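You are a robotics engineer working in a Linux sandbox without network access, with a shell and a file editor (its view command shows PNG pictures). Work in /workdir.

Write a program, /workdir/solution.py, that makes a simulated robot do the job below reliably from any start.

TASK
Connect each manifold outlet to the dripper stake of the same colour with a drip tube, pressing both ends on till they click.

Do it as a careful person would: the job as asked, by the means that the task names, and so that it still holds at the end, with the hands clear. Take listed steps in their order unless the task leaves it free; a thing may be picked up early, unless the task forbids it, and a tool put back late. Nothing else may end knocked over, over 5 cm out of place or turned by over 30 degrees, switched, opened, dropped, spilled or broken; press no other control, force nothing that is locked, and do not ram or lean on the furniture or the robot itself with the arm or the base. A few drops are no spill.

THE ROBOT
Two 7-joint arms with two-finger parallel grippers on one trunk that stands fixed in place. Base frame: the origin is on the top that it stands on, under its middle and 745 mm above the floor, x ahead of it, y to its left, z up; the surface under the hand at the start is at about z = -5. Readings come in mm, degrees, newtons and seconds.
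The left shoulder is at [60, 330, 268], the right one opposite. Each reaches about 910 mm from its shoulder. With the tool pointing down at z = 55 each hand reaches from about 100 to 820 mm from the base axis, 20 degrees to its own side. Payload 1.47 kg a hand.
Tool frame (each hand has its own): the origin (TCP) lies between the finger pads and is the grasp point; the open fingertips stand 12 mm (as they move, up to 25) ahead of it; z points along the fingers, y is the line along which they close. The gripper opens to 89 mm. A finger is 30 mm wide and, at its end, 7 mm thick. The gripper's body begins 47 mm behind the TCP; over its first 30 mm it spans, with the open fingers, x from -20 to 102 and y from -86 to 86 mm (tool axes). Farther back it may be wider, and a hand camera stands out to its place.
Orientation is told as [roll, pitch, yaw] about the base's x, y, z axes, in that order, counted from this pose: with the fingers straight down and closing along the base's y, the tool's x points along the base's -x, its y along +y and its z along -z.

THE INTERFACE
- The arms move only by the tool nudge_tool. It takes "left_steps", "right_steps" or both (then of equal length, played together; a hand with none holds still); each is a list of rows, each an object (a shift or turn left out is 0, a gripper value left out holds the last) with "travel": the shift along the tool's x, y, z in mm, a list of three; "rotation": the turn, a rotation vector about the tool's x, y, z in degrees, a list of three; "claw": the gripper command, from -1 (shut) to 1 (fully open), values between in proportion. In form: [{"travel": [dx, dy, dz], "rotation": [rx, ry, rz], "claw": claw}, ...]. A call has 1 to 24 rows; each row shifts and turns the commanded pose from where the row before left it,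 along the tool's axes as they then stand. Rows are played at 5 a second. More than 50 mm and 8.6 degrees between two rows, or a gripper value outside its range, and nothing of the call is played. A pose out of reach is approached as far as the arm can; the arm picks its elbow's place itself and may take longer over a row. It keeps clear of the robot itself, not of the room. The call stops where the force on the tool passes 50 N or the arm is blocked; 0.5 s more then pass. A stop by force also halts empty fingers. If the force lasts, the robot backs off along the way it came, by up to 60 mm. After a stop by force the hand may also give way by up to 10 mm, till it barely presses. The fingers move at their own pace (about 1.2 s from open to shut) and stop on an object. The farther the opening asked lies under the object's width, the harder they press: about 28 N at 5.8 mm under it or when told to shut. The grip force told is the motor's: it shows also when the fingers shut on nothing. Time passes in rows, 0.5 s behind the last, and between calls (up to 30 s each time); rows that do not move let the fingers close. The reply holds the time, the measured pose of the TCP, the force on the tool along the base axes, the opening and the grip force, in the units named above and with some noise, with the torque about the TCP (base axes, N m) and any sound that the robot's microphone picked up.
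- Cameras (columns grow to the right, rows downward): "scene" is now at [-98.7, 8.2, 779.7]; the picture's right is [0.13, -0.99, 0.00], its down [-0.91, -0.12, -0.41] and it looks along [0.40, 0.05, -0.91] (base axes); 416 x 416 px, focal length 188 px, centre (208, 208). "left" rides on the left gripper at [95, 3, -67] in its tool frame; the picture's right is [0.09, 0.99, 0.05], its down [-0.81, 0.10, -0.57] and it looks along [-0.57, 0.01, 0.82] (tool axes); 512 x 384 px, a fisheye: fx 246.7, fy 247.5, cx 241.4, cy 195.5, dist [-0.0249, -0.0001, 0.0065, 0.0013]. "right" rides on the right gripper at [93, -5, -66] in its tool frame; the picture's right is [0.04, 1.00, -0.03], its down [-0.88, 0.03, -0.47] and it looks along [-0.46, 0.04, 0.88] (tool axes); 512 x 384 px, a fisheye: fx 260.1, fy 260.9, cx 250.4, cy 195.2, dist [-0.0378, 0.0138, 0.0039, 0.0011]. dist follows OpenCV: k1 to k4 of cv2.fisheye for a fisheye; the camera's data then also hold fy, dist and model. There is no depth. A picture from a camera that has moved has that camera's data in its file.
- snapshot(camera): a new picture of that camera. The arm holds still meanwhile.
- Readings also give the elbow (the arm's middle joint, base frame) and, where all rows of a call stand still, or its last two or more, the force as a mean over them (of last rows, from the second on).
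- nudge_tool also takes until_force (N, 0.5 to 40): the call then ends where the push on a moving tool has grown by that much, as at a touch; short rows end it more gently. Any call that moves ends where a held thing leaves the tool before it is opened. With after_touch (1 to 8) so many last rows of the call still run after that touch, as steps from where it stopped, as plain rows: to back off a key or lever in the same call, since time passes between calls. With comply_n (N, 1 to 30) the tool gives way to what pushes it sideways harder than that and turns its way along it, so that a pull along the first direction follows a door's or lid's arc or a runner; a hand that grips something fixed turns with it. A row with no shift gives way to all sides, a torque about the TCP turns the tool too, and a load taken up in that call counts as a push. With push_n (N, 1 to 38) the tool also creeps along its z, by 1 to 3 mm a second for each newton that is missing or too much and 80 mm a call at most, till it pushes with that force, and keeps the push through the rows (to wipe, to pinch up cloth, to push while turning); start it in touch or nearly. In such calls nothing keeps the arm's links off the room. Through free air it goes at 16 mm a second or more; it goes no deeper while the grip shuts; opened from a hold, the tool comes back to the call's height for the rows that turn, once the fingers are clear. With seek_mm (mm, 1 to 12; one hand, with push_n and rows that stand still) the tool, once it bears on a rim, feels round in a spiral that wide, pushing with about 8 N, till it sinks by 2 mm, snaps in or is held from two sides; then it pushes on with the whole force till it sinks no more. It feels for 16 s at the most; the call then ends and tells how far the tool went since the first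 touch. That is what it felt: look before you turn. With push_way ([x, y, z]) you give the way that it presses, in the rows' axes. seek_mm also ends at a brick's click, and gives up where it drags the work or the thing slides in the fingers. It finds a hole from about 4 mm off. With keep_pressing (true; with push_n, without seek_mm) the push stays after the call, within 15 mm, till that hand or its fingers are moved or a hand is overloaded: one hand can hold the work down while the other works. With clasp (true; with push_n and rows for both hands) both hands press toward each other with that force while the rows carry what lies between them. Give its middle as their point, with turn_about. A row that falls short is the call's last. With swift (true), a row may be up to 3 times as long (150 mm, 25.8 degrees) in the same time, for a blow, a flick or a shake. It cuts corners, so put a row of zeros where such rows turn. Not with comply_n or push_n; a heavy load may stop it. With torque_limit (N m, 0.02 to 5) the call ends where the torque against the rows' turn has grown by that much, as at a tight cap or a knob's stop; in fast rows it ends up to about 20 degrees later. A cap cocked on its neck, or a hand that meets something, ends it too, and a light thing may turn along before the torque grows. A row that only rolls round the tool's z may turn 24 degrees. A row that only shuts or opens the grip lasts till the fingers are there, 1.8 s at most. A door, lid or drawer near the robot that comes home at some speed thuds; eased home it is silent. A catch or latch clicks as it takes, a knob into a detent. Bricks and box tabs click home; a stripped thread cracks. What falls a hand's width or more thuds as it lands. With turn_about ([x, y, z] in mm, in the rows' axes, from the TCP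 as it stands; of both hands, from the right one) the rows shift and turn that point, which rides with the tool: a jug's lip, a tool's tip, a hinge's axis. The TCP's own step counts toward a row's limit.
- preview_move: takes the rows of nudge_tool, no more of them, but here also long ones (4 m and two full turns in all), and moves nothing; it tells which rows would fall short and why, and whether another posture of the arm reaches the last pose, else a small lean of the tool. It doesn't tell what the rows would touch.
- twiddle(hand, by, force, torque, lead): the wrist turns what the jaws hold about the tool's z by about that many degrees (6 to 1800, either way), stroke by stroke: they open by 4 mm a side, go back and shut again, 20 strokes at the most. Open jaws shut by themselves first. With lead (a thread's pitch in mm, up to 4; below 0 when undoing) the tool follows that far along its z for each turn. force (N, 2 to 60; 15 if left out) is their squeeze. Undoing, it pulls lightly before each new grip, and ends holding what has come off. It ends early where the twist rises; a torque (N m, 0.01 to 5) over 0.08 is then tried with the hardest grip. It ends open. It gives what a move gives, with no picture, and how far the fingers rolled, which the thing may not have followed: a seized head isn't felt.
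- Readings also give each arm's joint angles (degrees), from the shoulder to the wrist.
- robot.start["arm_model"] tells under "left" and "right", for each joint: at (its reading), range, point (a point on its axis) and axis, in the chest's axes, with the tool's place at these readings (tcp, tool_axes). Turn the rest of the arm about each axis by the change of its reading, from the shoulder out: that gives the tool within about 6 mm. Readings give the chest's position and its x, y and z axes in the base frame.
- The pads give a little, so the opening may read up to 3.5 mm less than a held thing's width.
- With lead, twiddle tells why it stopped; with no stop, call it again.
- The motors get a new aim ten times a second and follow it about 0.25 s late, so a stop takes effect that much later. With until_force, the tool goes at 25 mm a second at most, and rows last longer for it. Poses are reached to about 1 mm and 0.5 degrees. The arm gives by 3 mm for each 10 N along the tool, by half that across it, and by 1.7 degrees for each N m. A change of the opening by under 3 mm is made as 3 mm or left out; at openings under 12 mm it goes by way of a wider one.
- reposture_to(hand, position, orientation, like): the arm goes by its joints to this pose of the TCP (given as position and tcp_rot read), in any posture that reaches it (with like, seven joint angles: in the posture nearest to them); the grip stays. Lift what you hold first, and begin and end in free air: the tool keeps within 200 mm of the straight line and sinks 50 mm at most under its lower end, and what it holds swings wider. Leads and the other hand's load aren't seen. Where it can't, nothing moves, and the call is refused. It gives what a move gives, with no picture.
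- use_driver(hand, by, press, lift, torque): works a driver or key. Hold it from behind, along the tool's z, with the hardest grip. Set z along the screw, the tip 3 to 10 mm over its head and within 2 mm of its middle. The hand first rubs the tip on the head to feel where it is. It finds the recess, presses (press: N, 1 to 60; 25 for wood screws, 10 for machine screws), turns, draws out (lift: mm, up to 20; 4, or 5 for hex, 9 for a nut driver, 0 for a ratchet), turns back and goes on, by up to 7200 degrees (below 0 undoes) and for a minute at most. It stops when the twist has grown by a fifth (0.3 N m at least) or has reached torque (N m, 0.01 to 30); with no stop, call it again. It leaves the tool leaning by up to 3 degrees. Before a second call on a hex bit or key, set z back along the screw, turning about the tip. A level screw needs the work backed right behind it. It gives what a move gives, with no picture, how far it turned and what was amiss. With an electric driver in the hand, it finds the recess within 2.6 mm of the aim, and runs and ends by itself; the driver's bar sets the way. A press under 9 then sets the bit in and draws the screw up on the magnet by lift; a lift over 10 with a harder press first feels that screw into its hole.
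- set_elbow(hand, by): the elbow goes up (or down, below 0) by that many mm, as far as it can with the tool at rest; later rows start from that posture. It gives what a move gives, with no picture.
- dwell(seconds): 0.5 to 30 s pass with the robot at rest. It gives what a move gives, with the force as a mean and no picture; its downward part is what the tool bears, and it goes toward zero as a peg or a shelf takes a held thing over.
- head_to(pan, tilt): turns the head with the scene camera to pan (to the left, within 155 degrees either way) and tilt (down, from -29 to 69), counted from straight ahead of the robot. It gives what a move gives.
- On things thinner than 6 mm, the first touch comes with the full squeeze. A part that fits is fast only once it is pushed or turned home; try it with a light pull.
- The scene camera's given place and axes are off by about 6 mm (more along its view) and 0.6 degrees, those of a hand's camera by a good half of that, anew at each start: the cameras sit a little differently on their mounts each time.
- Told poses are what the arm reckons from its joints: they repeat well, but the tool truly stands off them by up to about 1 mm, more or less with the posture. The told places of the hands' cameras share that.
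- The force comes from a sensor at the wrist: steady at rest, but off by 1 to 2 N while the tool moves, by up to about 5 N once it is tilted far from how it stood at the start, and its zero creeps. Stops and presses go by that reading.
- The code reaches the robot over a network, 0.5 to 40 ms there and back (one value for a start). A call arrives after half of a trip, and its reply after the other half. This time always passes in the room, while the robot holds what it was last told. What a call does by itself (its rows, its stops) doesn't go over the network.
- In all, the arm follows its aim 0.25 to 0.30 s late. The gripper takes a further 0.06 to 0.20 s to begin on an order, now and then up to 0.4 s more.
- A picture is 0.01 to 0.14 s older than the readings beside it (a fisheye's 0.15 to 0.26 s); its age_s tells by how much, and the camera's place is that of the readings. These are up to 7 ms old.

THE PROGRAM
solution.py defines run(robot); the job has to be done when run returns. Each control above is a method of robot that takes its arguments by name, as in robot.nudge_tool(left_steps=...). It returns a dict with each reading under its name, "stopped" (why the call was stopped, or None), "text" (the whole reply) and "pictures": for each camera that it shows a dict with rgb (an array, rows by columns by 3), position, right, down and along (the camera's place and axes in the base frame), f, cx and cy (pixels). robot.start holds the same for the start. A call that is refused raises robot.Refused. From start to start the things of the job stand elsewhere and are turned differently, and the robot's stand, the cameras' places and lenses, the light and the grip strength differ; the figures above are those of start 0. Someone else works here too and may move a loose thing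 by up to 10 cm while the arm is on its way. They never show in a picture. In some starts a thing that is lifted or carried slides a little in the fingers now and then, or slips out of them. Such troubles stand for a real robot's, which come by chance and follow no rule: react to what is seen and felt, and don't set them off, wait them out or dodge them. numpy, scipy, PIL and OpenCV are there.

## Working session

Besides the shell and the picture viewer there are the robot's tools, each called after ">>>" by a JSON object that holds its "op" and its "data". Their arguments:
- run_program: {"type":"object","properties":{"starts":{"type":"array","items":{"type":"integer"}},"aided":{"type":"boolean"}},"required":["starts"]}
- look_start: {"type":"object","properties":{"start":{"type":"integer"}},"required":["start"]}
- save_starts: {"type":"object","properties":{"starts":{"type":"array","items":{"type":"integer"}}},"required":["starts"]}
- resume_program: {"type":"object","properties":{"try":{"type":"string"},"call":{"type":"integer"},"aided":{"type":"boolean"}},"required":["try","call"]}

Start 0 reads:
time: 0.0
left_position: [368.3, 280.6, 323.7]
left_tcp_rot: [0.0, 0.0, 0.1]
left_ft_force: [0.0, 0.0, 0.0]
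left_torque: [0.0, 0.0, 0.0]
left_opening: 88.8
left_gripper_force: 0.0
left_joint angles: [66.1, -45.9, -38.0, 129.3, -26.2, 89.9, -142.3]
left_elbow: [16.1, 509.1, 501.9]
right_position: [462.5, -13.7, 322.9]
right_tcp_rot: [0.0, 0.0, 0.0]
right_ft_force: [0.0, 0.0, 0.0]
right_torque: [0.0, 0.0, 0.0]
right_opening: 88.8
right_gripper_force: 0.1
right_joint angles: [27.6, 6.6, 11.3, 93.7, -1.3, 80.0, -140.9]
right_elbow: [129.9, -282.2, 553.0]
chest position: [-0.1, 0.1, 268.1]
chest axes: [[1.0, 0.0004, 0.0], [-0.0004, 1.0, 0.0], [0.0, 0.0, 1.0]]
head pan, tilt: [7.6, 66.0]
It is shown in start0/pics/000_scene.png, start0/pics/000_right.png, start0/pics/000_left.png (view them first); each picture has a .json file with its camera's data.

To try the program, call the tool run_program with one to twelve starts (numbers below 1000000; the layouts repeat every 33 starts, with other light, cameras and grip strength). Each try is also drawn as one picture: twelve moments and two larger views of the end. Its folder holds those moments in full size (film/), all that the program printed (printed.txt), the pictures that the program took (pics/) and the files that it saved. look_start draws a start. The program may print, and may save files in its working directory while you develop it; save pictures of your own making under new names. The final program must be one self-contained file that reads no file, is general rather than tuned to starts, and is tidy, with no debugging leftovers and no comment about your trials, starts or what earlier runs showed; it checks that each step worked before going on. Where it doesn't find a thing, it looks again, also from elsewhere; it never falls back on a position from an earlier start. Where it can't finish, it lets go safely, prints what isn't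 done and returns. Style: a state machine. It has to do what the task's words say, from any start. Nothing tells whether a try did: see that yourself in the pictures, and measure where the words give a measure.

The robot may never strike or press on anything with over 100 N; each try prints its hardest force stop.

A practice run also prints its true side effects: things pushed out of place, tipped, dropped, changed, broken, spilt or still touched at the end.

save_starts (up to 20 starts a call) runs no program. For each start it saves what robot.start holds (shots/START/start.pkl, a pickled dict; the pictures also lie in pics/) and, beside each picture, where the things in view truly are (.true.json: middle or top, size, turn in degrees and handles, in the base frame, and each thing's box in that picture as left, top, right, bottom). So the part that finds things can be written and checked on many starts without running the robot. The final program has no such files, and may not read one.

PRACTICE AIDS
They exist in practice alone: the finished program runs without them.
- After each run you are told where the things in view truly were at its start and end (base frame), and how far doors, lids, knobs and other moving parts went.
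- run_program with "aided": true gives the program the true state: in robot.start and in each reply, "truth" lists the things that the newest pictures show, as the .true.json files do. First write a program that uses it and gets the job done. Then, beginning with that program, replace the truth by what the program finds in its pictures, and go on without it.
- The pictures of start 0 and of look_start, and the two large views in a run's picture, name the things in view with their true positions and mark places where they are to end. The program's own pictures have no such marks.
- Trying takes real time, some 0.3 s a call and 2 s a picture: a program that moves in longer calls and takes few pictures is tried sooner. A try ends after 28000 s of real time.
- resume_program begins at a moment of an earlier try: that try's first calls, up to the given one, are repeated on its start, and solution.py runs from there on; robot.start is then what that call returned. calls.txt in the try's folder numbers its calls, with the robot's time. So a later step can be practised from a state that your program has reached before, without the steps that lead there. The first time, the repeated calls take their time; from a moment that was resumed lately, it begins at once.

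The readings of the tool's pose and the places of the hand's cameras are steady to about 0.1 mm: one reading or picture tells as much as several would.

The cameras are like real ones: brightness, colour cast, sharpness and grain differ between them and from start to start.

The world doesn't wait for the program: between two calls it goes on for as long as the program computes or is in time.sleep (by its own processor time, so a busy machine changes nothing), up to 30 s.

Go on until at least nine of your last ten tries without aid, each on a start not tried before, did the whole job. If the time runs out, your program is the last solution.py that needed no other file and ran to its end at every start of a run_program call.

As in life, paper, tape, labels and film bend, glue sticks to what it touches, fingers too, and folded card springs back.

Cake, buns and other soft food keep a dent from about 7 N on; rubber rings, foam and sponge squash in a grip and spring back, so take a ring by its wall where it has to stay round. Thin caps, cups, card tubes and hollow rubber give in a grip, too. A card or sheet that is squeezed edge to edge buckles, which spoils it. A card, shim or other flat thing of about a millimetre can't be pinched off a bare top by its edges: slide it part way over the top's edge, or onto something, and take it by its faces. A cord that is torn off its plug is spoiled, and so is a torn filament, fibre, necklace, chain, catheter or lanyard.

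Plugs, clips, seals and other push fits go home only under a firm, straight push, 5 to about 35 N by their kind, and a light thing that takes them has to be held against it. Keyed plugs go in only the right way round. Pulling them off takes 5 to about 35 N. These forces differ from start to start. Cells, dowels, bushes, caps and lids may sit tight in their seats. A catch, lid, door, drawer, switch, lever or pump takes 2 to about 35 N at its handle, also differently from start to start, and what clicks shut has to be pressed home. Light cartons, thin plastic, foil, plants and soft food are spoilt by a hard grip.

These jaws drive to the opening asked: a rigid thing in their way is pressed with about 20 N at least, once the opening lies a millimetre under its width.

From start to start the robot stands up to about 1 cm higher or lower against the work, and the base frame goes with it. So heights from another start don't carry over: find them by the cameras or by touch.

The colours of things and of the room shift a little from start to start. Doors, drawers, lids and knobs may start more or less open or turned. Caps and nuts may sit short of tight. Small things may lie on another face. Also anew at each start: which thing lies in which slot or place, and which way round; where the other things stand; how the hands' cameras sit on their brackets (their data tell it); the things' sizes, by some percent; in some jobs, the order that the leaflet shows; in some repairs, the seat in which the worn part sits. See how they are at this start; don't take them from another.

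```bash
cd /workdir; ls -laR . | head -50; cat start0/pics/*.json; nproc; python3 -c "import cv2, numpy, scipy; print(cv2.__version__, numpy.__version__, scipy.__version__)"
```

```text
.:
total 16
drwxr-xr-x  4 agent agent 4096 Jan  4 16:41 .
drwxr-xr-x 22 root  root  4096 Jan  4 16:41 ..
drwxr-xr-x  2 agent agent 4096 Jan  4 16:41 pics
drwxr-xr-x  3 agent agent 4096 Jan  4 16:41 start0

./pics:
total 8
drwxr-xr-x 2 agent agent 4096 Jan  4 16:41 .
drwxr-xr-x 4 agent agent 4096 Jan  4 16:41 ..

./start0:
total 12
drwxr-xr-x 3 agent agent 4096 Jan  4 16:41 .
drwxr-xr-x 4 agent agent 4096 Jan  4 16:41 ..
drwxr-xr-x 2 agent agent 4096 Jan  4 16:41 pics

./start0/pics:
total 920
drwxr-xr-x 2 agent agent   4096 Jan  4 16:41 .
drwxr-xr-x 3 agent agent   4096 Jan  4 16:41 ..
-rw-r--r-- 1 agent agent    271 Jan  1  1970 000_left.json
-rw-r--r-- 1 agent agent 309663 Jan  1  1970 000_left.png
-rw-r--r-- 1 agent agent    270 Jan  1  1970 000_right.json
-rw-r--r-- 1 agent agent 337753 Jan  1  1970 000_right.png
-rw-r--r-- 1 agent agent    192 Jan  1  1970 000_scene.json
-rw-r--r-- 1 agent agent 269671 Jan  1  1970 000_scene.png
{"position": [274.1, 283.4, 390.4], "right": [-0.0934, 0.9943, -0.0516], "down": [0.814, 0.1062, 0.5711], "along": [0.5733, 0.0114, -0.8192], "f": 246.7, "cx": 241.4, "cy": 195.5, "fy": 247.5, "dist": [-0.0249, -0.0001, 0.0065, 0.0013], "model": "fisheye", "age_s": 0.21}{"position": [369.9, -19.7, 389.7], "right": [-0.0461, 0.9986, 0.0279], "down": [0.8841, 0.0278, 0.4665], "along": [0.4649, 0.0462, -0.8842], "f": 260.1, "cx": 250.4, "cy": 195.2, "fy": 260.9, "dist": [-0.0378, 0.0138, 0.0039, 0.0011], "model": "fisheye", "age_s": 0.22}{"position": [-98.7, 8.2, 779.7], "right": [0.1327, -0.9912, 0.0], "down": [-0.9053, -0.1212, -0.4072], "along": [0.4036, 0.054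, -0.9133], "f": 188.4, "cx": 208.0, "cy": 208.0, "age_s": 0.034}2
4.12.0 2.3.5 1.16.1
```

View /workdir/start0/pics/000_scene.png

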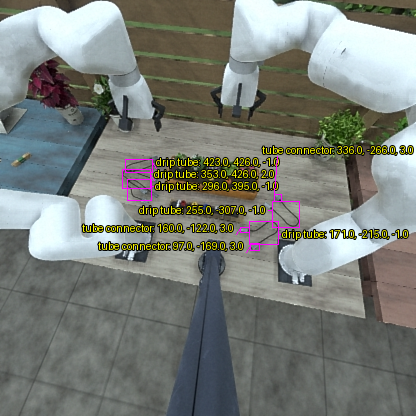

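View /workdir/start0/pics/000_right.png

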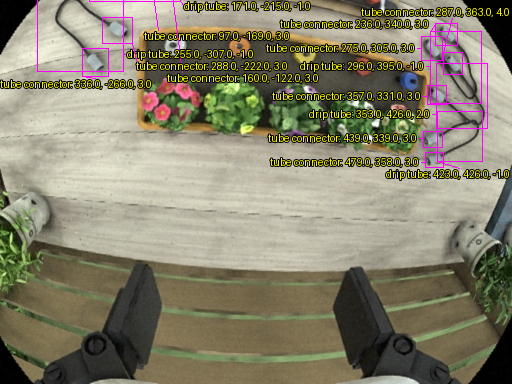

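View /workdir/start0/pics/000_left.png

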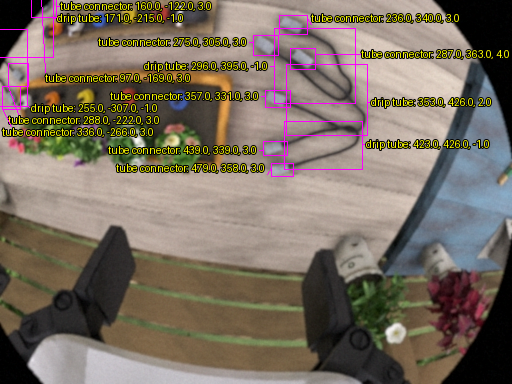

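>>> {"op": "save_starts", "data": {"starts": [0,1,2,3,4,5,6,7,8,9,10,11,12,13,14,15,16,17,18,19]}}

```text
shots/0: start.pkl, pics/000_scene.true.json, pics/000_right.true.json, pics/000_left.true.json
shots/1: start.pkl, pics/000_scene.true.json, pics/000_right.true.json, pics/000_left.true.json
shots/2: start.pkl, pics/000_scene.true.json, pics/000_right.true.json, pics/000_left.true.json
shots/3: start.pkl, pics/000_scene.true.json, pics/000_right.true.json, pics/000_left.true.json
shots/4: start.pkl, pics/000_scene.true.json, pics/000_right.true.json, pics/000_left.true.json
shots/5: start.pkl, pics/000_scene.true.json, pics/000_right.true.json, pics/000_left.true.json
shots/6: start.pkl, pics/000_scene.true.json, pics/000_right.true.json, pics/000_left.true.json
shots/7: start.pkl, pics/000_scene.true.json, pics/000_right.true.json, pics/000_left.true.json
shots/8: start.pkl, pics/000_scene.true.json, pics/000_right.true.json, pics/000_left.true.json
shots/9: start.pkl, pics/000_scene.true.json, pics/000_right.true.json, pics/000_left.true.json
shots/10: start.pkl, pics/000_scene.true.json, pics/000_right.true.json, pics/000_left.true.json
shots/11: start.pkl, pics/000_scene.true.json, pics/000_right.true.json, pics/000_left.true.json
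shots/12: start.pkl, pics/000_scene.true.json, pics/000_right.true.json, pics/000_left.true.json
shots/13: start.pkl, pics/000_scene.true.json, pics/000_right.true.json, pics/000_left.true.json
shots/14: start.pkl, pics/000_scene.true.json, pics/000_right.true.json, pics/000_left.true.json
shots/15: start.pkl, pics/000_scene.true.json, pics/000_right.true.json, pics/000_left.true.json
shots/16: start.pkl, pics/000_scene.true.json, pics/000_right.true.json, pics/000_left.true.json
shots/17: start.pkl, pics/000_scene.true.json, pics/000_right.true.json, pics/000_left.true.json
shots/18: start.pkl, pics/000_scene.true.json, pics/000_right.true.json, pics/000_left.true.json
shots/19: start.pkl, pics/000_scene.true.json, pics/000_right.true.json, pics/000_left.true.json
```

>>> {"op": "look_start", "data": {"start": 1}}

```text
time: 0.0
left_position: [374.5, 113.5, 316.4]
left_tcp_rot: [0.0, 0.0, 0.0]
left_ft_force: [0.0, 0.0, 0.0]
left_torque: [0.0, 0.0, 0.0]
left_opening: 88.8
left_gripper_force: 0.2
left_joint angles: [50.2, -19.5, -13.2, 121.4, -4.5, 77.7, -141.3]
left_elbow: [37.9, 376.0, 561.0]
right_position: [400.0, -232.9, 319.2]
right_tcp_rot: [0.0, 0.0, -0.1]
right_ft_force: [0.0, 0.0, 0.0]
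right_torque: [0.0, 0.0, 0.0]
right_opening: 88.8
right_gripper_force: 0.0
right_joint angles: [64.2, -32.3, -36.8, 124.8, -18.8, 82.5, -145.5]
right_elbow: [36.2, -452.9, 537.8]
chest position: [-0.0, 0.2, 268.0]
chest axes: [[1.0, -0.0001, 0.0], [0.0001, 1.0, 0.0], [0.0, 0.0, 1.0]]
head pan, tilt: [-8.9, 65.9]
pictures: runs/002_start1/pics/000_scene.png, runs/002_start1/pics/000_right.png, runs/002_start1/pics/000_left.png
```

```bash
cd /workdir; ls shots/0/pics; python3 -c "
import json
for c in ['scene','left','right']:
    d=json.load(open(f'shots/0/pics/000_{c}.true.json'))
    print(c, type(d))
    if isinstance(d,dict):
        for k,v in d.items():
            if isinstance(v,list):
                print(k)
                for x in v: print('  ',x)
            else: print(k,v)
    else:
        for x in d: print(x)
import pickle
s=pickle.load(open('shots/0/start.pkl','rb'))
for k,v in s.items():
    if k!='pictures': print(k,v)
print({k:list(v) for k,v in s['pictures'].items()})
"
```

```text
000_left.json
000_left.png
000_left.true.json
000_right.json
000_right.png
000_right.true.json
000_scene.json
000_scene.png
000_scene.true.json
scene <class 'dict'>
time_s 0.0
things
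   {'name': 'drip tube', 'centre': [296.0, 395.0, -1.0], 'corners': [[317.0, 449.0, -2.0], [241.0, 356.0, 3.0], [283.0, 319.0, 3.0], [340.0, 437.0, -3.0]], 'top_z': 3.0, 'box': [127, 179, 151, 200]}
   {'name': 'tube connector', 'centre': [236.0, 340.0, 3.0], 'size': [17.0, 17.0, 38.0], 'yaw': 162.0, 'tilt': 90, 'foot_top_z': [-5.0, 12.0]}
   {'name': 'tube connector', 'centre': [275.0, 305.0, 3.0], 'size': [17.0, 17.0, 38.0], 'yaw': 150.0, 'tilt': 90, 'foot_top_z': [-5.0, 12.0]}
   {'name': 'drip tube', 'centre': [353.0, 426.0, 2.0], 'corners': [[362.0, 484.0, 5.0], [295.0, 378.0, 4.0], [361.0, 347.0, 3.0], [387.0, 476.0, 4.0]], 'top_z': 5.0, 'box': [122, 169, 150, 188]}
   {'name': 'tube connector', 'centre': [287.0, 363.0, 4.0], 'size': [17.0, 17.0, 38.0], 'yaw': -43.0, 'tilt': 89, 'foot_top_z': [-6.0, 13.0]}
   {'name': 'tube connector', 'centre': [357.0, 331.0, 3.0], 'size': [17.0, 17.0, 38.0], 'yaw': -13.0, 'tilt': 90, 'foot_top_z': [-5.0, 12.0]}
   {'name': 'drip tube', 'centre': [423.0, 426.0, -1.0], 'corners': [[406.0, 486.0, -3.0], [385.0, 471.0, -3.0], [432.0, 354.0, 3.0], [472.0, 373.0, 3.0]], 'top_z': 3.0, 'box': [125, 159, 152, 172]}
   {'name': 'tube connector', 'centre': [439.0, 339.0, 3.0], 'size': [17.0, 17.0, 38.0], 'yaw': 129.0, 'tilt': 90, 'foot_top_z': [-5.0, 12.0]}
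   {'name': 'tube connector', 'centre': [479.0, 358.0, 3.0], 'size': [17.0, 17.0, 38.0], 'yaw': 65.0, 'tilt': 90, 'foot_top_z': [-5.0, 12.0]}
   {'name': 'drip tube', 'centre': [171.0, -215.0, -1.0], 'corners': [[160.0, -139.0, 3.0], [108.0, -182.0, 3.0], [186.0, -265.0, -3.0], [218.0, -241.0, -3.0]], 'top_z': 3.0, 'box': [249, 221, 278, 244]}
   {'name': 'tube connector', 'centre': [97.0, -169.0, 3.0], 'size': [17.0, 17.0, 38.0], 'yaw': -144.0, 'tilt': 90, 'foot_top_z': [-5.0, 12.0], 'box': [250, 243, 259, 250]}
   {'name': 'tube connector', 'centre': [160.0, -122.0, 3.0], 'size': [17.0, 17.0, 38.0], 'yaw': 0.0, 'tilt': 90, 'foot_top_z': [-5.0, 12.0], 'box': [240, 227, 249, 232]}
   {'name': 'drip tube', 'centre': [255.0, -307.0, -1.0], 'corners': [[278.0, -236.0, 3.0], [208.0, -333.0, -3.0], [234.0, -358.0, -3.0], [324.0, -277.0, 3.0]], 'top_z': 3.0, 'box': [272, 201, 299, 227]}
   {'name': 'tube connector', 'centre': [288.0, -222.0, 3.0], 'size': [17.0, 17.0, 38.0], 'yaw': 140.0, 'tilt': 90, 'foot_top_z': [-5.0, 12.0]}
   {'name': 'tube connector', 'centre': [336.0, -266.0, 3.0], 'size': [17.0, 17.0, 38.0], 'yaw': -42.0, 'tilt': 90, 'foot_top_z': [-5.0, 12.0], 'box': [274, 194, 281, 201]}
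left <class 'dict'>
time_s 0.0
things
   {'name': 'drip tube', 'centre': [296.0, 395.0, -1.0], 'corners': [[317.0, 449.0, -2.0], [241.0, 356.0, 3.0], [283.0, 319.0, 3.0], [340.0, 437.0, -3.0]], 'top_z': 3.0, 'box': [274, 28, 355, 103]}
   {'name': 'tube connector', 'centre': [236.0, 340.0, 3.0], 'size': [17.0, 17.0, 38.0], 'yaw': 162.0, 'tilt': 90, 'foot_top_z': [-5.0, 12.0], 'box': [279, 15, 307, 34]}
   {'name': 'tube connector', 'centre': [275.0, 305.0, 3.0], 'size': [17.0, 17.0, 38.0], 'yaw': 150.0, 'tilt': 90, 'foot_top_z': [-5.0, 12.0], 'box': [253, 35, 278, 55]}
   {'name': 'drip tube', 'centre': [353.0, 426.0, 2.0], 'corners': [[362.0, 484.0, 5.0], [295.0, 378.0, 4.0], [361.0, 347.0, 3.0], [387.0, 476.0, 4.0]], 'top_z': 5.0, 'box': [286, 64, 367, 135]}
   {'name': 'tube connector', 'centre': [287.0, 363.0, 4.0], 'size': [17.0, 17.0, 38.0], 'yaw': -43.0, 'tilt': 89, 'foot_top_z': [-6.0, 13.0], 'box': [290, 48, 315, 69]}
   {'name': 'tube connector', 'centre': [357.0, 331.0, 3.0], 'size': [17.0, 17.0, 38.0], 'yaw': -13.0, 'tilt': 90, 'foot_top_z': [-5.0, 12.0], 'box': [265, 90, 290, 107]}
   {'name': 'drip tube', 'centre': [423.0, 426.0, -1.0], 'corners': [[406.0, 486.0, -3.0], [385.0, 471.0, -3.0], [432.0, 354.0, 3.0], [472.0, 373.0, 3.0]], 'top_z': 3.0, 'box': [284, 121, 362, 169]}
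   {'name': 'tube connector', 'centre': [439.0, 339.0, 3.0], 'size': [17.0, 17.0, 38.0], 'yaw': 129.0, 'tilt': 90, 'foot_top_z': [-5.0, 12.0], 'box': [263, 141, 287, 155]}
   {'name': 'tube connector', 'centre': [479.0, 358.0, 3.0], 'size': [17.0, 17.0, 38.0], 'yaw': 65.0, 'tilt': 90, 'foot_top_z': [-5.0, 12.0], 'box': [271, 163, 293, 176]}
   {'name': 'drip tube', 'centre': [171.0, -215.0, -1.0], 'corners': [[160.0, -139.0, 3.0], [108.0, -182.0, 3.0], [186.0, -265.0, -3.0], [218.0, -241.0, -3.0]], 'top_z': 3.0, 'box': [-6, -25, 53, 57]}
   {'name': 'tube connector', 'centre': [97.0, -169.0, 3.0], 'size': [17.0, 17.0, 38.0], 'yaw': -144.0, 'tilt': 90, 'foot_top_z': [-5.0, 12.0], 'box': [16, -31, 41, -3]}
   {'name': 'tube connector', 'centre': [160.0, -122.0, 3.0], 'size': [17.0, 17.0, 38.0], 'yaw': 0.0, 'tilt': 90, 'foot_top_z': [-5.0, 12.0], 'box': [31, -5, 56, 17]}
   {'name': 'drip tube', 'centre': [255.0, -307.0, -1.0], 'corners': [[278.0, -236.0, 3.0], [208.0, -333.0, -3.0], [234.0, -358.0, -3.0], [324.0, -277.0, 3.0]], 'top_z': 3.0, 'box': [-25, 29, 27, 106]}
   {'name': 'tube connector', 'centre': [288.0, -222.0, 3.0], 'size': [17.0, 17.0, 38.0], 'yaw': 140.0, 'tilt': 90, 'foot_top_z': [-5.0, 12.0], 'box': [8, 63, 28, 86]}
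   {'name': 'tube connector', 'centre': [336.0, -266.0, 3.0], 'size': [17.0, 17.0, 38.0], 'yaw': -42.0, 'tilt': 90, 'foot_top_z': [-5.0, 12.0], 'box': [2, 86, 20, 109]}
right <class 'dict'>
time_s 0.0
things
   {'name': 'drip tube', 'centre': [296.0, 395.0, -1.0], 'corners': [[317.0, 449.0, -2.0], [241.0, 356.0, 3.0], [283.0, 319.0, 3.0], [340.0, 437.0, -3.0]], 'top_z': 3.0, 'box': [430, 31, 481, 103]}
   {'name': 'tube connector', 'centre': [236.0, 340.0, 3.0], 'size': [17.0, 17.0, 38.0], 'yaw': 162.0, 'tilt': 90, 'foot_top_z': [-5.0, 12.0], 'box': [435, 23, 457, 45]}
   {'name': 'tube connector', 'centre': [275.0, 305.0, 3.0], 'size': [17.0, 17.0, 38.0], 'yaw': 150.0, 'tilt': 90, 'foot_top_z': [-5.0, 12.0], 'box': [421, 36, 442, 60]}
   {'name': 'drip tube', 'centre': [353.0, 426.0, 2.0], 'corners': [[362.0, 484.0, 5.0], [295.0, 378.0, 4.0], [361.0, 347.0, 3.0], [387.0, 476.0, 4.0]], 'top_z': 5.0, 'box': [436, 63, 487, 128]}
   {'name': 'tube connector', 'centre': [287.0, 363.0, 4.0], 'size': [17.0, 17.0, 38.0], 'yaw': -43.0, 'tilt': 89, 'foot_top_z': [-6.0, 13.0], 'box': [443, 52, 462, 74]}
   {'name': 'tube connector', 'centre': [357.0, 331.0, 3.0], 'size': [17.0, 17.0, 38.0], 'yaw': -13.0, 'tilt': 90, 'foot_top_z': [-5.0, 12.0], 'box': [427, 85, 446, 104]}
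   {'name': 'drip tube', 'centre': [423.0, 426.0, -1.0], 'corners': [[406.0, 486.0, -3.0], [385.0, 471.0, -3.0], [432.0, 354.0, 3.0], [472.0, 373.0, 3.0]], 'top_z': 3.0, 'box': [437, 111, 482, 161]}
   {'name': 'tube connector', 'centre': [439.0, 339.0, 3.0], 'size': [17.0, 17.0, 38.0], 'yaw': 129.0, 'tilt': 90, 'foot_top_z': [-5.0, 12.0], 'box': [423, 131, 442, 147]}
   {'name': 'tube connector', 'centre': [479.0, 358.0, 3.0], 'size': [17.0, 17.0, 38.0], 'yaw': 65.0, 'tilt': 90, 'foot_top_z': [-5.0, 12.0], 'box': [425, 152, 443, 167]}
   {'name': 'drip tube', 'centre': [171.0, -215.0, -1.0], 'corners': [[160.0, -139.0, 3.0], [108.0, -182.0, 3.0], [186.0, -265.0, -3.0], [218.0, -241.0, -3.0]], 'top_z': 3.0, 'box': [89, -79, 180, 1]}
   {'name': 'tube connector', 'centre': [97.0, -169.0, 3.0], 'size': [17.0, 17.0, 38.0], 'yaw': -144.0, 'tilt': 90, 'foot_top_z': [-5.0, 12.0], 'box': [144, -90, 172, -69]}
   {'name': 'tube connector', 'centre': [160.0, -122.0, 3.0], 'size': [17.0, 17.0, 38.0], 'yaw': 0.0, 'tilt': 90, 'foot_top_z': [-5.0, 12.0], 'box': [167, -59, 197, -44]}
   {'name': 'drip tube', 'centre': [255.0, -307.0, -1.0], 'corners': [[278.0, -236.0, 3.0], [208.0, -333.0, -3.0], [234.0, -358.0, -3.0], [324.0, -277.0, 3.0]], 'top_z': 3.0, 'box': [37, -21, 123, 71]}
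   {'name': 'tube connector', 'centre': [288.0, -222.0, 3.0], 'size': [17.0, 17.0, 38.0], 'yaw': 140.0, 'tilt': 90, 'foot_top_z': [-5.0, 12.0], 'box': [102, 17, 132, 43]}
   {'name': 'tube connector', 'centre': [336.0, -266.0, 3.0], 'size': [17.0, 17.0, 38.0], 'yaw': -42.0, 'tilt': 90, 'foot_top_z': [-5.0, 12.0], 'box': [82, 48, 108, 76]}
stopped None
text time: 0.0
left_position: [368.3, 280.6, 323.7]
left_tcp_rot: [0.0, 0.0, 0.1]
left_ft_force: [0.0, 0.0, 0.0]
left_torque: [0.0, 0.0, 0.0]
left_opening: 88.8
left_gripper_force: 0.0
left_joint angles: [66.1, -45.9, -38.0, 129.3, -26.2, 89.9, -142.3]
left_elbow: [16.1, 509.1, 501.9]
right_position: [462.5, -13.7, 322.9]
right_tcp_rot: [0.0, 0.0, 0.0]
right_ft_force: [0.0, 0.0, 0.0]
right_torque: [0.0, 0.0, 0.0]
right_opening: 88.8
right_gripper_force: 0.1
right_joint angles: [27.6, 6.6, 11.3, 93.7, -1.3, 80.0, -140.9]
right_elbow: [129.9, -282.2, 553.0]
chest position: [-0.1, 0.1, 268.1]
chest axes: [[1.0, 0.0004, 0.0], [-0.0004, 1.0, 0.0], [0.0, 0.0, 1.0]]
head pan, tilt: [7.6, 66.0]
time 0.0
left_position [368.3, 280.6, 323.7]
left_tcp_rot [0.0, 0.0, 0.1]
left_ft_force [0.0, 0.0, 0.0]
left_torque [0.0, 0.0, 0.0]
left_opening 88.8
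left_gripper_force 0.0
left_joint angles [66.1, -45.9, -38.0, 129.3, -26.2, 89.9, -142.3]
left_elbow [16.1, 509.1, 501.9]
right_position [462.5, -13.7, 322.9]
right_tcp_rot [0.0, 0.0, 0.0]
right_ft_force [0.0, 0.0, 0.0]
right_torque [0.0, 0.0, 0.0]
right_opening 88.8
right_gripper_force 0.1
right_joint angles [27.6, 6.6, 11.3, 93.7, -1.3, 80.0, -140.9]
right_elbow [129.9, -282.2, 553.0]
chest position [-0.1, 0.1, 268.1]
chest axes [[1.0, 0.0004, 0.0], [-0.0004, 1.0, 0.0], [0.0, 0.0, 1.0]]
head pan, tilt [7.6, 66.0]
arm_model {'left': {'at': [66.08, -45.92, -37.96, 129.26, -26.22, 89.88, -142.31], 'range': [[-175.0, 175.0], [-116.0, 118.0], [-175.0, 175.0], [-3.0, 181.0], [-175.0, 175.0], [-95.0, 178.0], [-175.0, 175.0]], 'point': [[60.0, 330.0, 0.0], [60.0, 330.0, 0.0], [-25.4, 522.4, 203.9], [15.8, 509.2, 233.6], [308.1, 327.1, 302.6], [308.1, 327.1, 302.6], [368.3, 280.6, 205.6]], 'axis': [[0.0, 0.0, -1.0], [0.9141, 0.4055, 0.0], [0.2913, -0.6566, -0.6957], [0.5472, 0.7109, -0.4418], [-0.7919, 0.6106, 0.0017], [0.6106, 0.7919, -0.0001], [-0.0002, 0.0003, 1.0]], 'slides': [False, False, False, False, False, False, False], 'tcp': [368.3, 280.6, 55.8], 'tool_axes': [[-1.0, -0.0009, -0.0002], [-0.0009, 1.0, -0.0003], [0.0002, -0.0003, -1.0]]}, 'right': {'at': [27.58, 6.55, 11.35, 93.66, -1.3, 79.96, -140.94], 'range': [[-175.0, 175.0], [-116.0, 118.0], [-175.0, 175.0], [-3.0, 181.0], [-175.0, 175.0], [-95.0, 178.0], [-175.0, 175.0]], 'point': [[60.0, -330.0, 0.0], [60.0, -330.0, 0.0], [89.6, -314.5, 291.1], [130.2, -281.7, 285.3], [403.5, -61.9, 301.6], [403.5, -61.9, 301.6], [462.5, -14.0, 204.6]], 'axis': [[0.0, 0.0, 1.0], [-0.463, 0.8863, 0.0], [0.1011, 0.0528, 0.9935], [-0.6273, 0.7785, 0.0224], [0.7642, 0.6208, -0.1749], [-0.6305, 0.7762, 0.0001], [-0.0005, -0.0004, -1.0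]], 'slides': [False, False, False, False, False, False, False], 'tcp': [462.4, -14.1, 54.8], 'tool_axes': [[-1.0, -0.0004, 0.0005], [-0.0004, 1.0, -0.0004], [-0.0005, -0.0004, -1.0]]}}
{'scene': ['position', 'right', 'down', 'along', 'f', 'cx', 'cy', 'age_s', 'rgb'], 'right': ['position', 'right', 'down', 'along', 'f', 'cx', 'cy', 'fy', 'dist', 'model', 'age_s', 'rgb'], 'left': ['position', 'right', 'down', 'along', 'f', 'cx', 'cy', 'fy', 'dist', 'model', 'age_s', 'rgb']}
```

View /workdir/runs/002_start1/pics/000_scene.png

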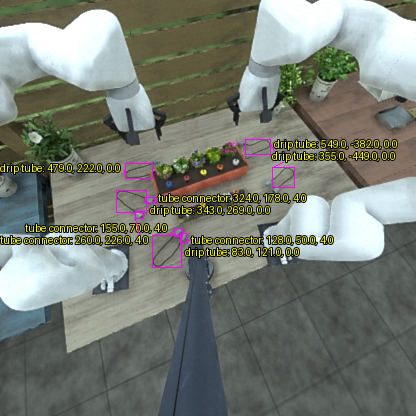

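```bash
cd /workdir; mkdir -p v; cat > mont.py <<'E'
import sys,cv2,numpy as np
def mont(ims,cols,out,sc=1):
    ims=[cv2.resize(i,None,fx=sc,fy=sc,interpolation=cv2.INTER_CUBIC) for i in ims]
    h=max(i.shape[0] for i in ims);w=max(i.shape[1] for i in ims)
    rows=(len(ims)+cols-1)//cols
    M=np.zeros((rows*h,cols*w,3),np.uint8)
    for k,i in enumerate(ims):
        M[k//cols*h:k//cols*h+i.shape[0],k%cols*w:k%cols*w+i.shape[1]]=i
    cv2.imwrite(out,M)
if __name__=='__main__':
    out,cols,sc=sys.argv[1],int(sys.argv[2]),float(sys.argv[3])
    ims=[]
    for f in sys.argv[4:]:
        i=cv2.imread(f); cv2.putText(i,f.split('/')[-1][:-4],(5,14),0,0.45,(0,255,255),1); ims.append(i)
    mont(ims,cols,out,sc)
E
python3 -c "
from mont import *
mont([cv2.imread(f'shots/{s}/pics/000_scene.png')[100:310,70:350] for s in range(12)],3,'v/a.png',2.2)
mont([cv2.imread(f'shots/{s}/pics/000_{c}.png') for s in range(2) for c in ['left','right']],2,'v/b.png',1.8)
"
```

```text
(no output)
```

View /workdir/v/a.png

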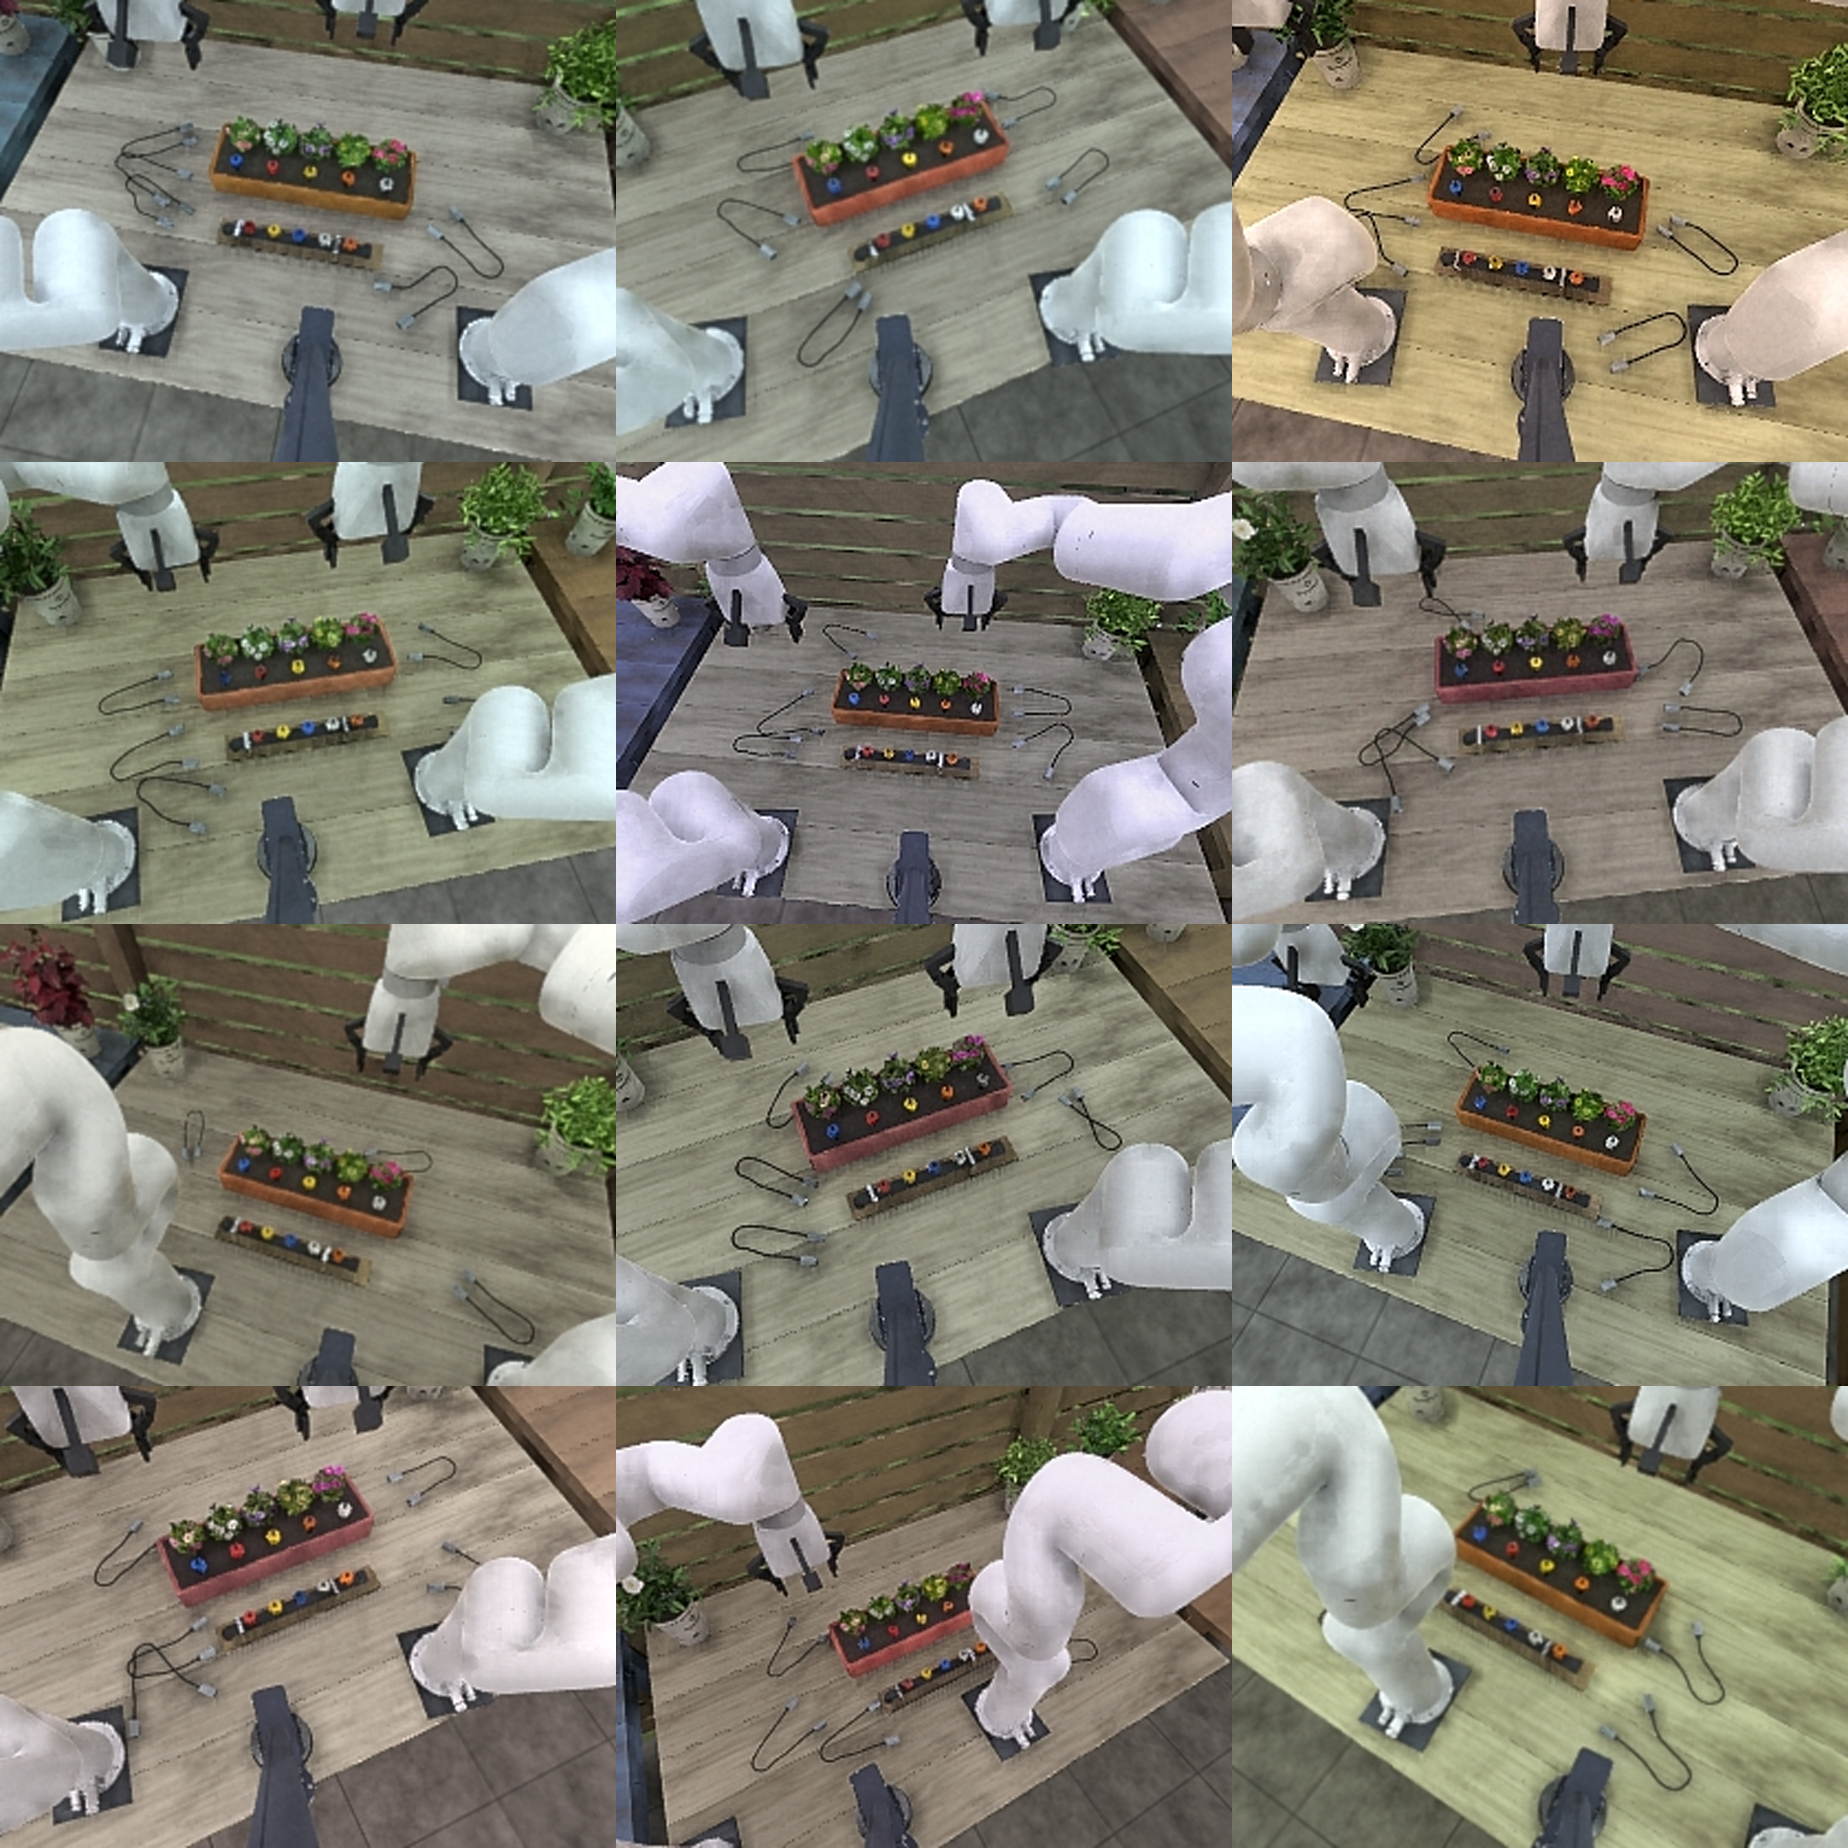

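View /workdir/v/b.png

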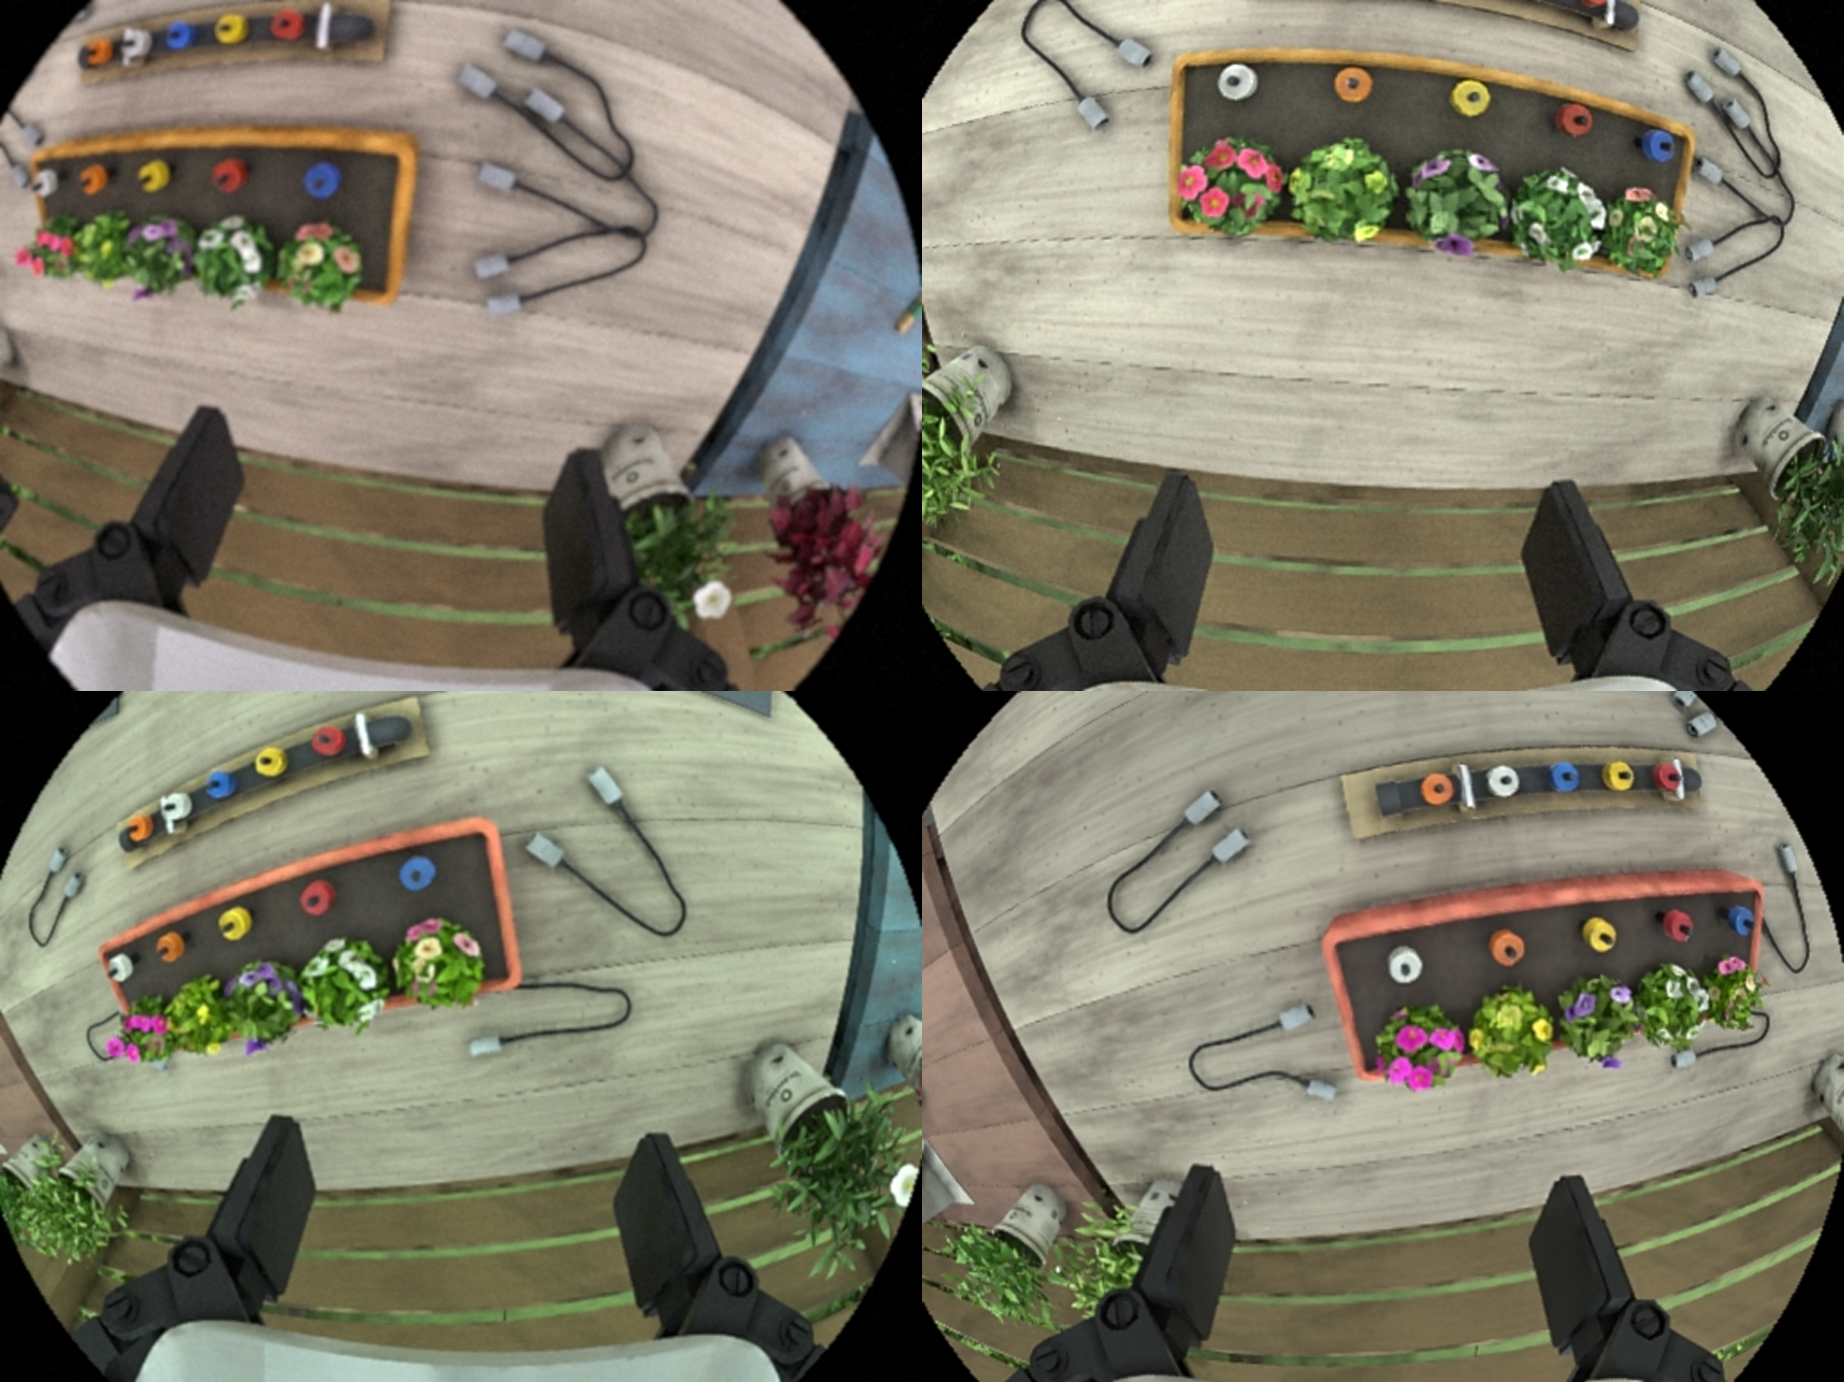

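```bash
cd /workdir; cat > lib0.py <<'E'
import pickle, time
import numpy as np, cv2
from scipy.spatial.transform import Rotation as Rot
R0=np.diag([-1.,1,-1])
def unit(v):
    v=np.asarray(v,float); return v/np.linalg.norm(v)
def rpy2R(r): return Rot.from_euler('xyz',r,degrees=True).as_matrix()@R0
def R2rpy(R): return Rot.from_matrix(R@R0).as_euler('xyz',degrees=True)
def rot(ax,deg): return Rot.from_rotvec(unit(ax)*np.radians(deg)).as_matrix()
class Cam:
    def __init__(s,d):
        s.d=d; s.rgb=d.get('rgb'); s.p=np.array(d['position'],float)
        s.R=np.array([d['right'],d['down'],d['along']],float).T
        s.f=np.array([d['f'],d.get('fy',d['f'])]); s.c=np.array([d['cx'],d['cy']]); s.k=d.get('dist')
    def proj(s,P):
        q=(np.asarray(P,float)-s.p)@s.R
        if s.k is None: return q[...,:2]/q[...,2:]*s.f+s.c
        r=np.maximum(np.hypot(q[...,0],q[...,1]),1e-9); t=np.arctan2(r,q[...,2]); k=s.k
        td=t*(1+k[0]*t**2+k[1]*t**4+k[2]*t**6+k[3]*t**8)
        return q[...,:2]*(td/r)[...,None]*s.f+s.c
    def ray(s,uv):
        m=(np.asarray(uv,float)-s.c)/s.f
        if s.k is None:
            q=np.concatenate([m,np.ones(m.shape[:-1]+(1,))],-1); q/=np.linalg.norm(q,axis=-1,keepdims=True)
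        else:
            td=np.maximum(np.linalg.norm(m,axis=-1),1e-9); t=td.copy(); k=s.k
            for _ in range(12): t=td/(1+k[0]*t**2+k[1]*t**4+k[2]*t**6+k[3]*t**8)
            q=np.concatenate([m*(np.sin(t)/td)[...,None],np.cos(t)[...,None]],-1)
        return q@s.R.T
    def onz(s,uv,z):
        r=s.ray(uv); return s.p+r*((z-s.p[2])/r[...,2])[...,None]
class Bot:
    def __init__(s,robot):
        s.r=robot; s.last=robot.start; s.n=0; s.log=[]
    def pose(s,h): return np.array(s.last[h+'_position'],float), rpy2R(s.last[h+'_tcp_rot'])
    def rows(s,h,p,R,step=45,astep=8,claw=None,frm=None):
        p0,Ra=frm or s.pose(h); p=np.asarray(p,float)
        if R is None: R=Ra
        rv=Rot.from_matrix(Ra.T@R).as_rotvec()
        n=int(max(1,np.ceil(np.linalg.norm(p-p0)/step),np.ceil(np.degrees(np.linalg.norm(rv))/astep)))
        out=[];Rc=Ra
        for i in range(n):
            row={'travel':(Rc.T@(p-p0)/n).tolist(),'rotation':np.degrees(rv/n).tolist()}
            if claw is not None: row['claw']=claw
            out.append(row); Rc=Rc@Rot.from_rotvec(rv/n).as_matrix()
        return out
    def nudge(s,h,rows,**k):
        s.last=s.r.nudge_tool(**{h+'_steps':rows},**k)
        if s.last['stopped']: print('  stopped:',s.last['stopped'])
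        return s.last
    def move(s,h,p,R=None,step=45,astep=8,claw=None,**k):
        rows=s.rows(h,p,R,step,astep,claw)
        for i in range(0,len(rows),24):
            s.nudge(h,rows[i:i+24],**k)
            if s.last['stopped']: break
        e=np.linalg.norm(s.pose(h)[0]-p)
        if e>3: print('  move off by',round(e,1),h,np.round(p))
        return s.last
    def claw(s,h,c): return s.nudge(h,[{'claw':c}])
    def snap(s,c,tag=''):
        r=s.r.snapshot(camera=c); d=dict(r['pictures'][c])
        rec={k:v for k,v in r.items() if k!='pictures'}; rec['cam']=d; rec['which']=c; rec['tag']=tag
        rec['last']={k:v for k,v in s.last.items() if k!='pictures'}
        pickle.dump(rec,open(f'snap{s.n:03d}.pkl','wb')); s.n+=1; s.truth=r.get('truth')
        return Cam(d)
    def show(s,h,tag=''):
        l=s.last; print(tag,'t',l['time'],'p',l[h+'_position'],'r',l[h+'_tcp_rot'],'F',l[h+'_ft_force'],'T',l[h+'_torque'],'op',l[h+'_opening'],'gf',l[h+'_gripper_force'],{k:v for k,v in l.items() if 'sound' in k or 'heard' in k})
E
python3 -c "
from lib0 import *
s=pickle.load(open('shots/0/start.pkl','rb'))
L,Rr,S=[Cam(s['pictures'][c]) for c in ['left','right','scene']]
def tri(obs):
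    A=0;b=0
    for c,uv in obs:
        r=c.ray(uv);M=np.eye(3)-np.outer(r,r);A=A+M;b=b+M@c.p
    return np.linalg.solve(A,b)
for a,b in [((322,180),(1657,146)),((229,175),(1574,120)),((153,176),(1470,97)),((93,180),(1353,84))]:
    print(tri([(L,np.array(a)/1.8),(Rr,(np.array(b)-[922,0])/1.8)]))
for a,b in [((287,24),(250,229)),((231,28),(274,233)),((179,35),(299,237)),((99,53),(351,244))]:
    print(tri([(L,np.array(a)/1.8),(S,np.array(b)/2.2+[70,100])]))
"

```

```text
[351.0815243  195.22422597  87.80856917]
[347.09907892 121.50684963  90.25713385]
[343.90965166  47.98382821  91.16397491]
[341.58980755 -25.15648999  91.69150058]
[227.72090289 154.29201715  55.69587323]
[225.64692387 106.90757722  56.1094314 ]
[223.7002079   57.93369664  57.19366545]
[222.49392598 -40.97375168  53.55875588]
```

```bash
cd /workdir; cat > e1.py <<'E'
def run(robot):
    b=Bot(robot)
    print(robot.start.keys())
    b.move('right',[400,-250,320],R0)
    b.move('left',[300,100,250],R0); b.snap('left'); print(b.last['text']); print(b.last.keys(), b.last['pictures'].keys())
    b.move('left',[260,60,150],R0); b.snap('left')
    b.move('left',[225,107,110],R0); b.snap('left')
    Rp=rpy2R([0,-40,0])
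    b.move('left',[215,107,130],Rp); b.snap('left'); b.show('left')
    b.move('left',[215,107,180],Rp)
    b.move('left',[335,121,180],rpy2R([0,-20,0])); b.snap('left')
    b.move('left',[335,121,140],R0); b.snap('left')
    b.move('left',[335,121,220],R0)
    b.move('left',[400,380,220],R0); b.snap('left')
    b.move('left',[350,370,80],R0); b.snap('left')
    b.move('left',[357,340,45],R0); b.snap('left')
    print(b.truth)
    b.move('left',[350,370,200],R0)
    b.move('left',[280,280,200],rpy2R([0,0,-90]))
    b.move('left',[270,200,160],rpy2R([0,-45,-90])); b.snap('left'); b.snap('scene');b.show('left')
    b.move('right',[330,-150,200],rpy2R([0,-50,90])); b.snap('right');b.show('right')
E
cat lib0.py e1.py > solution.py
```

```text
(no output)
```

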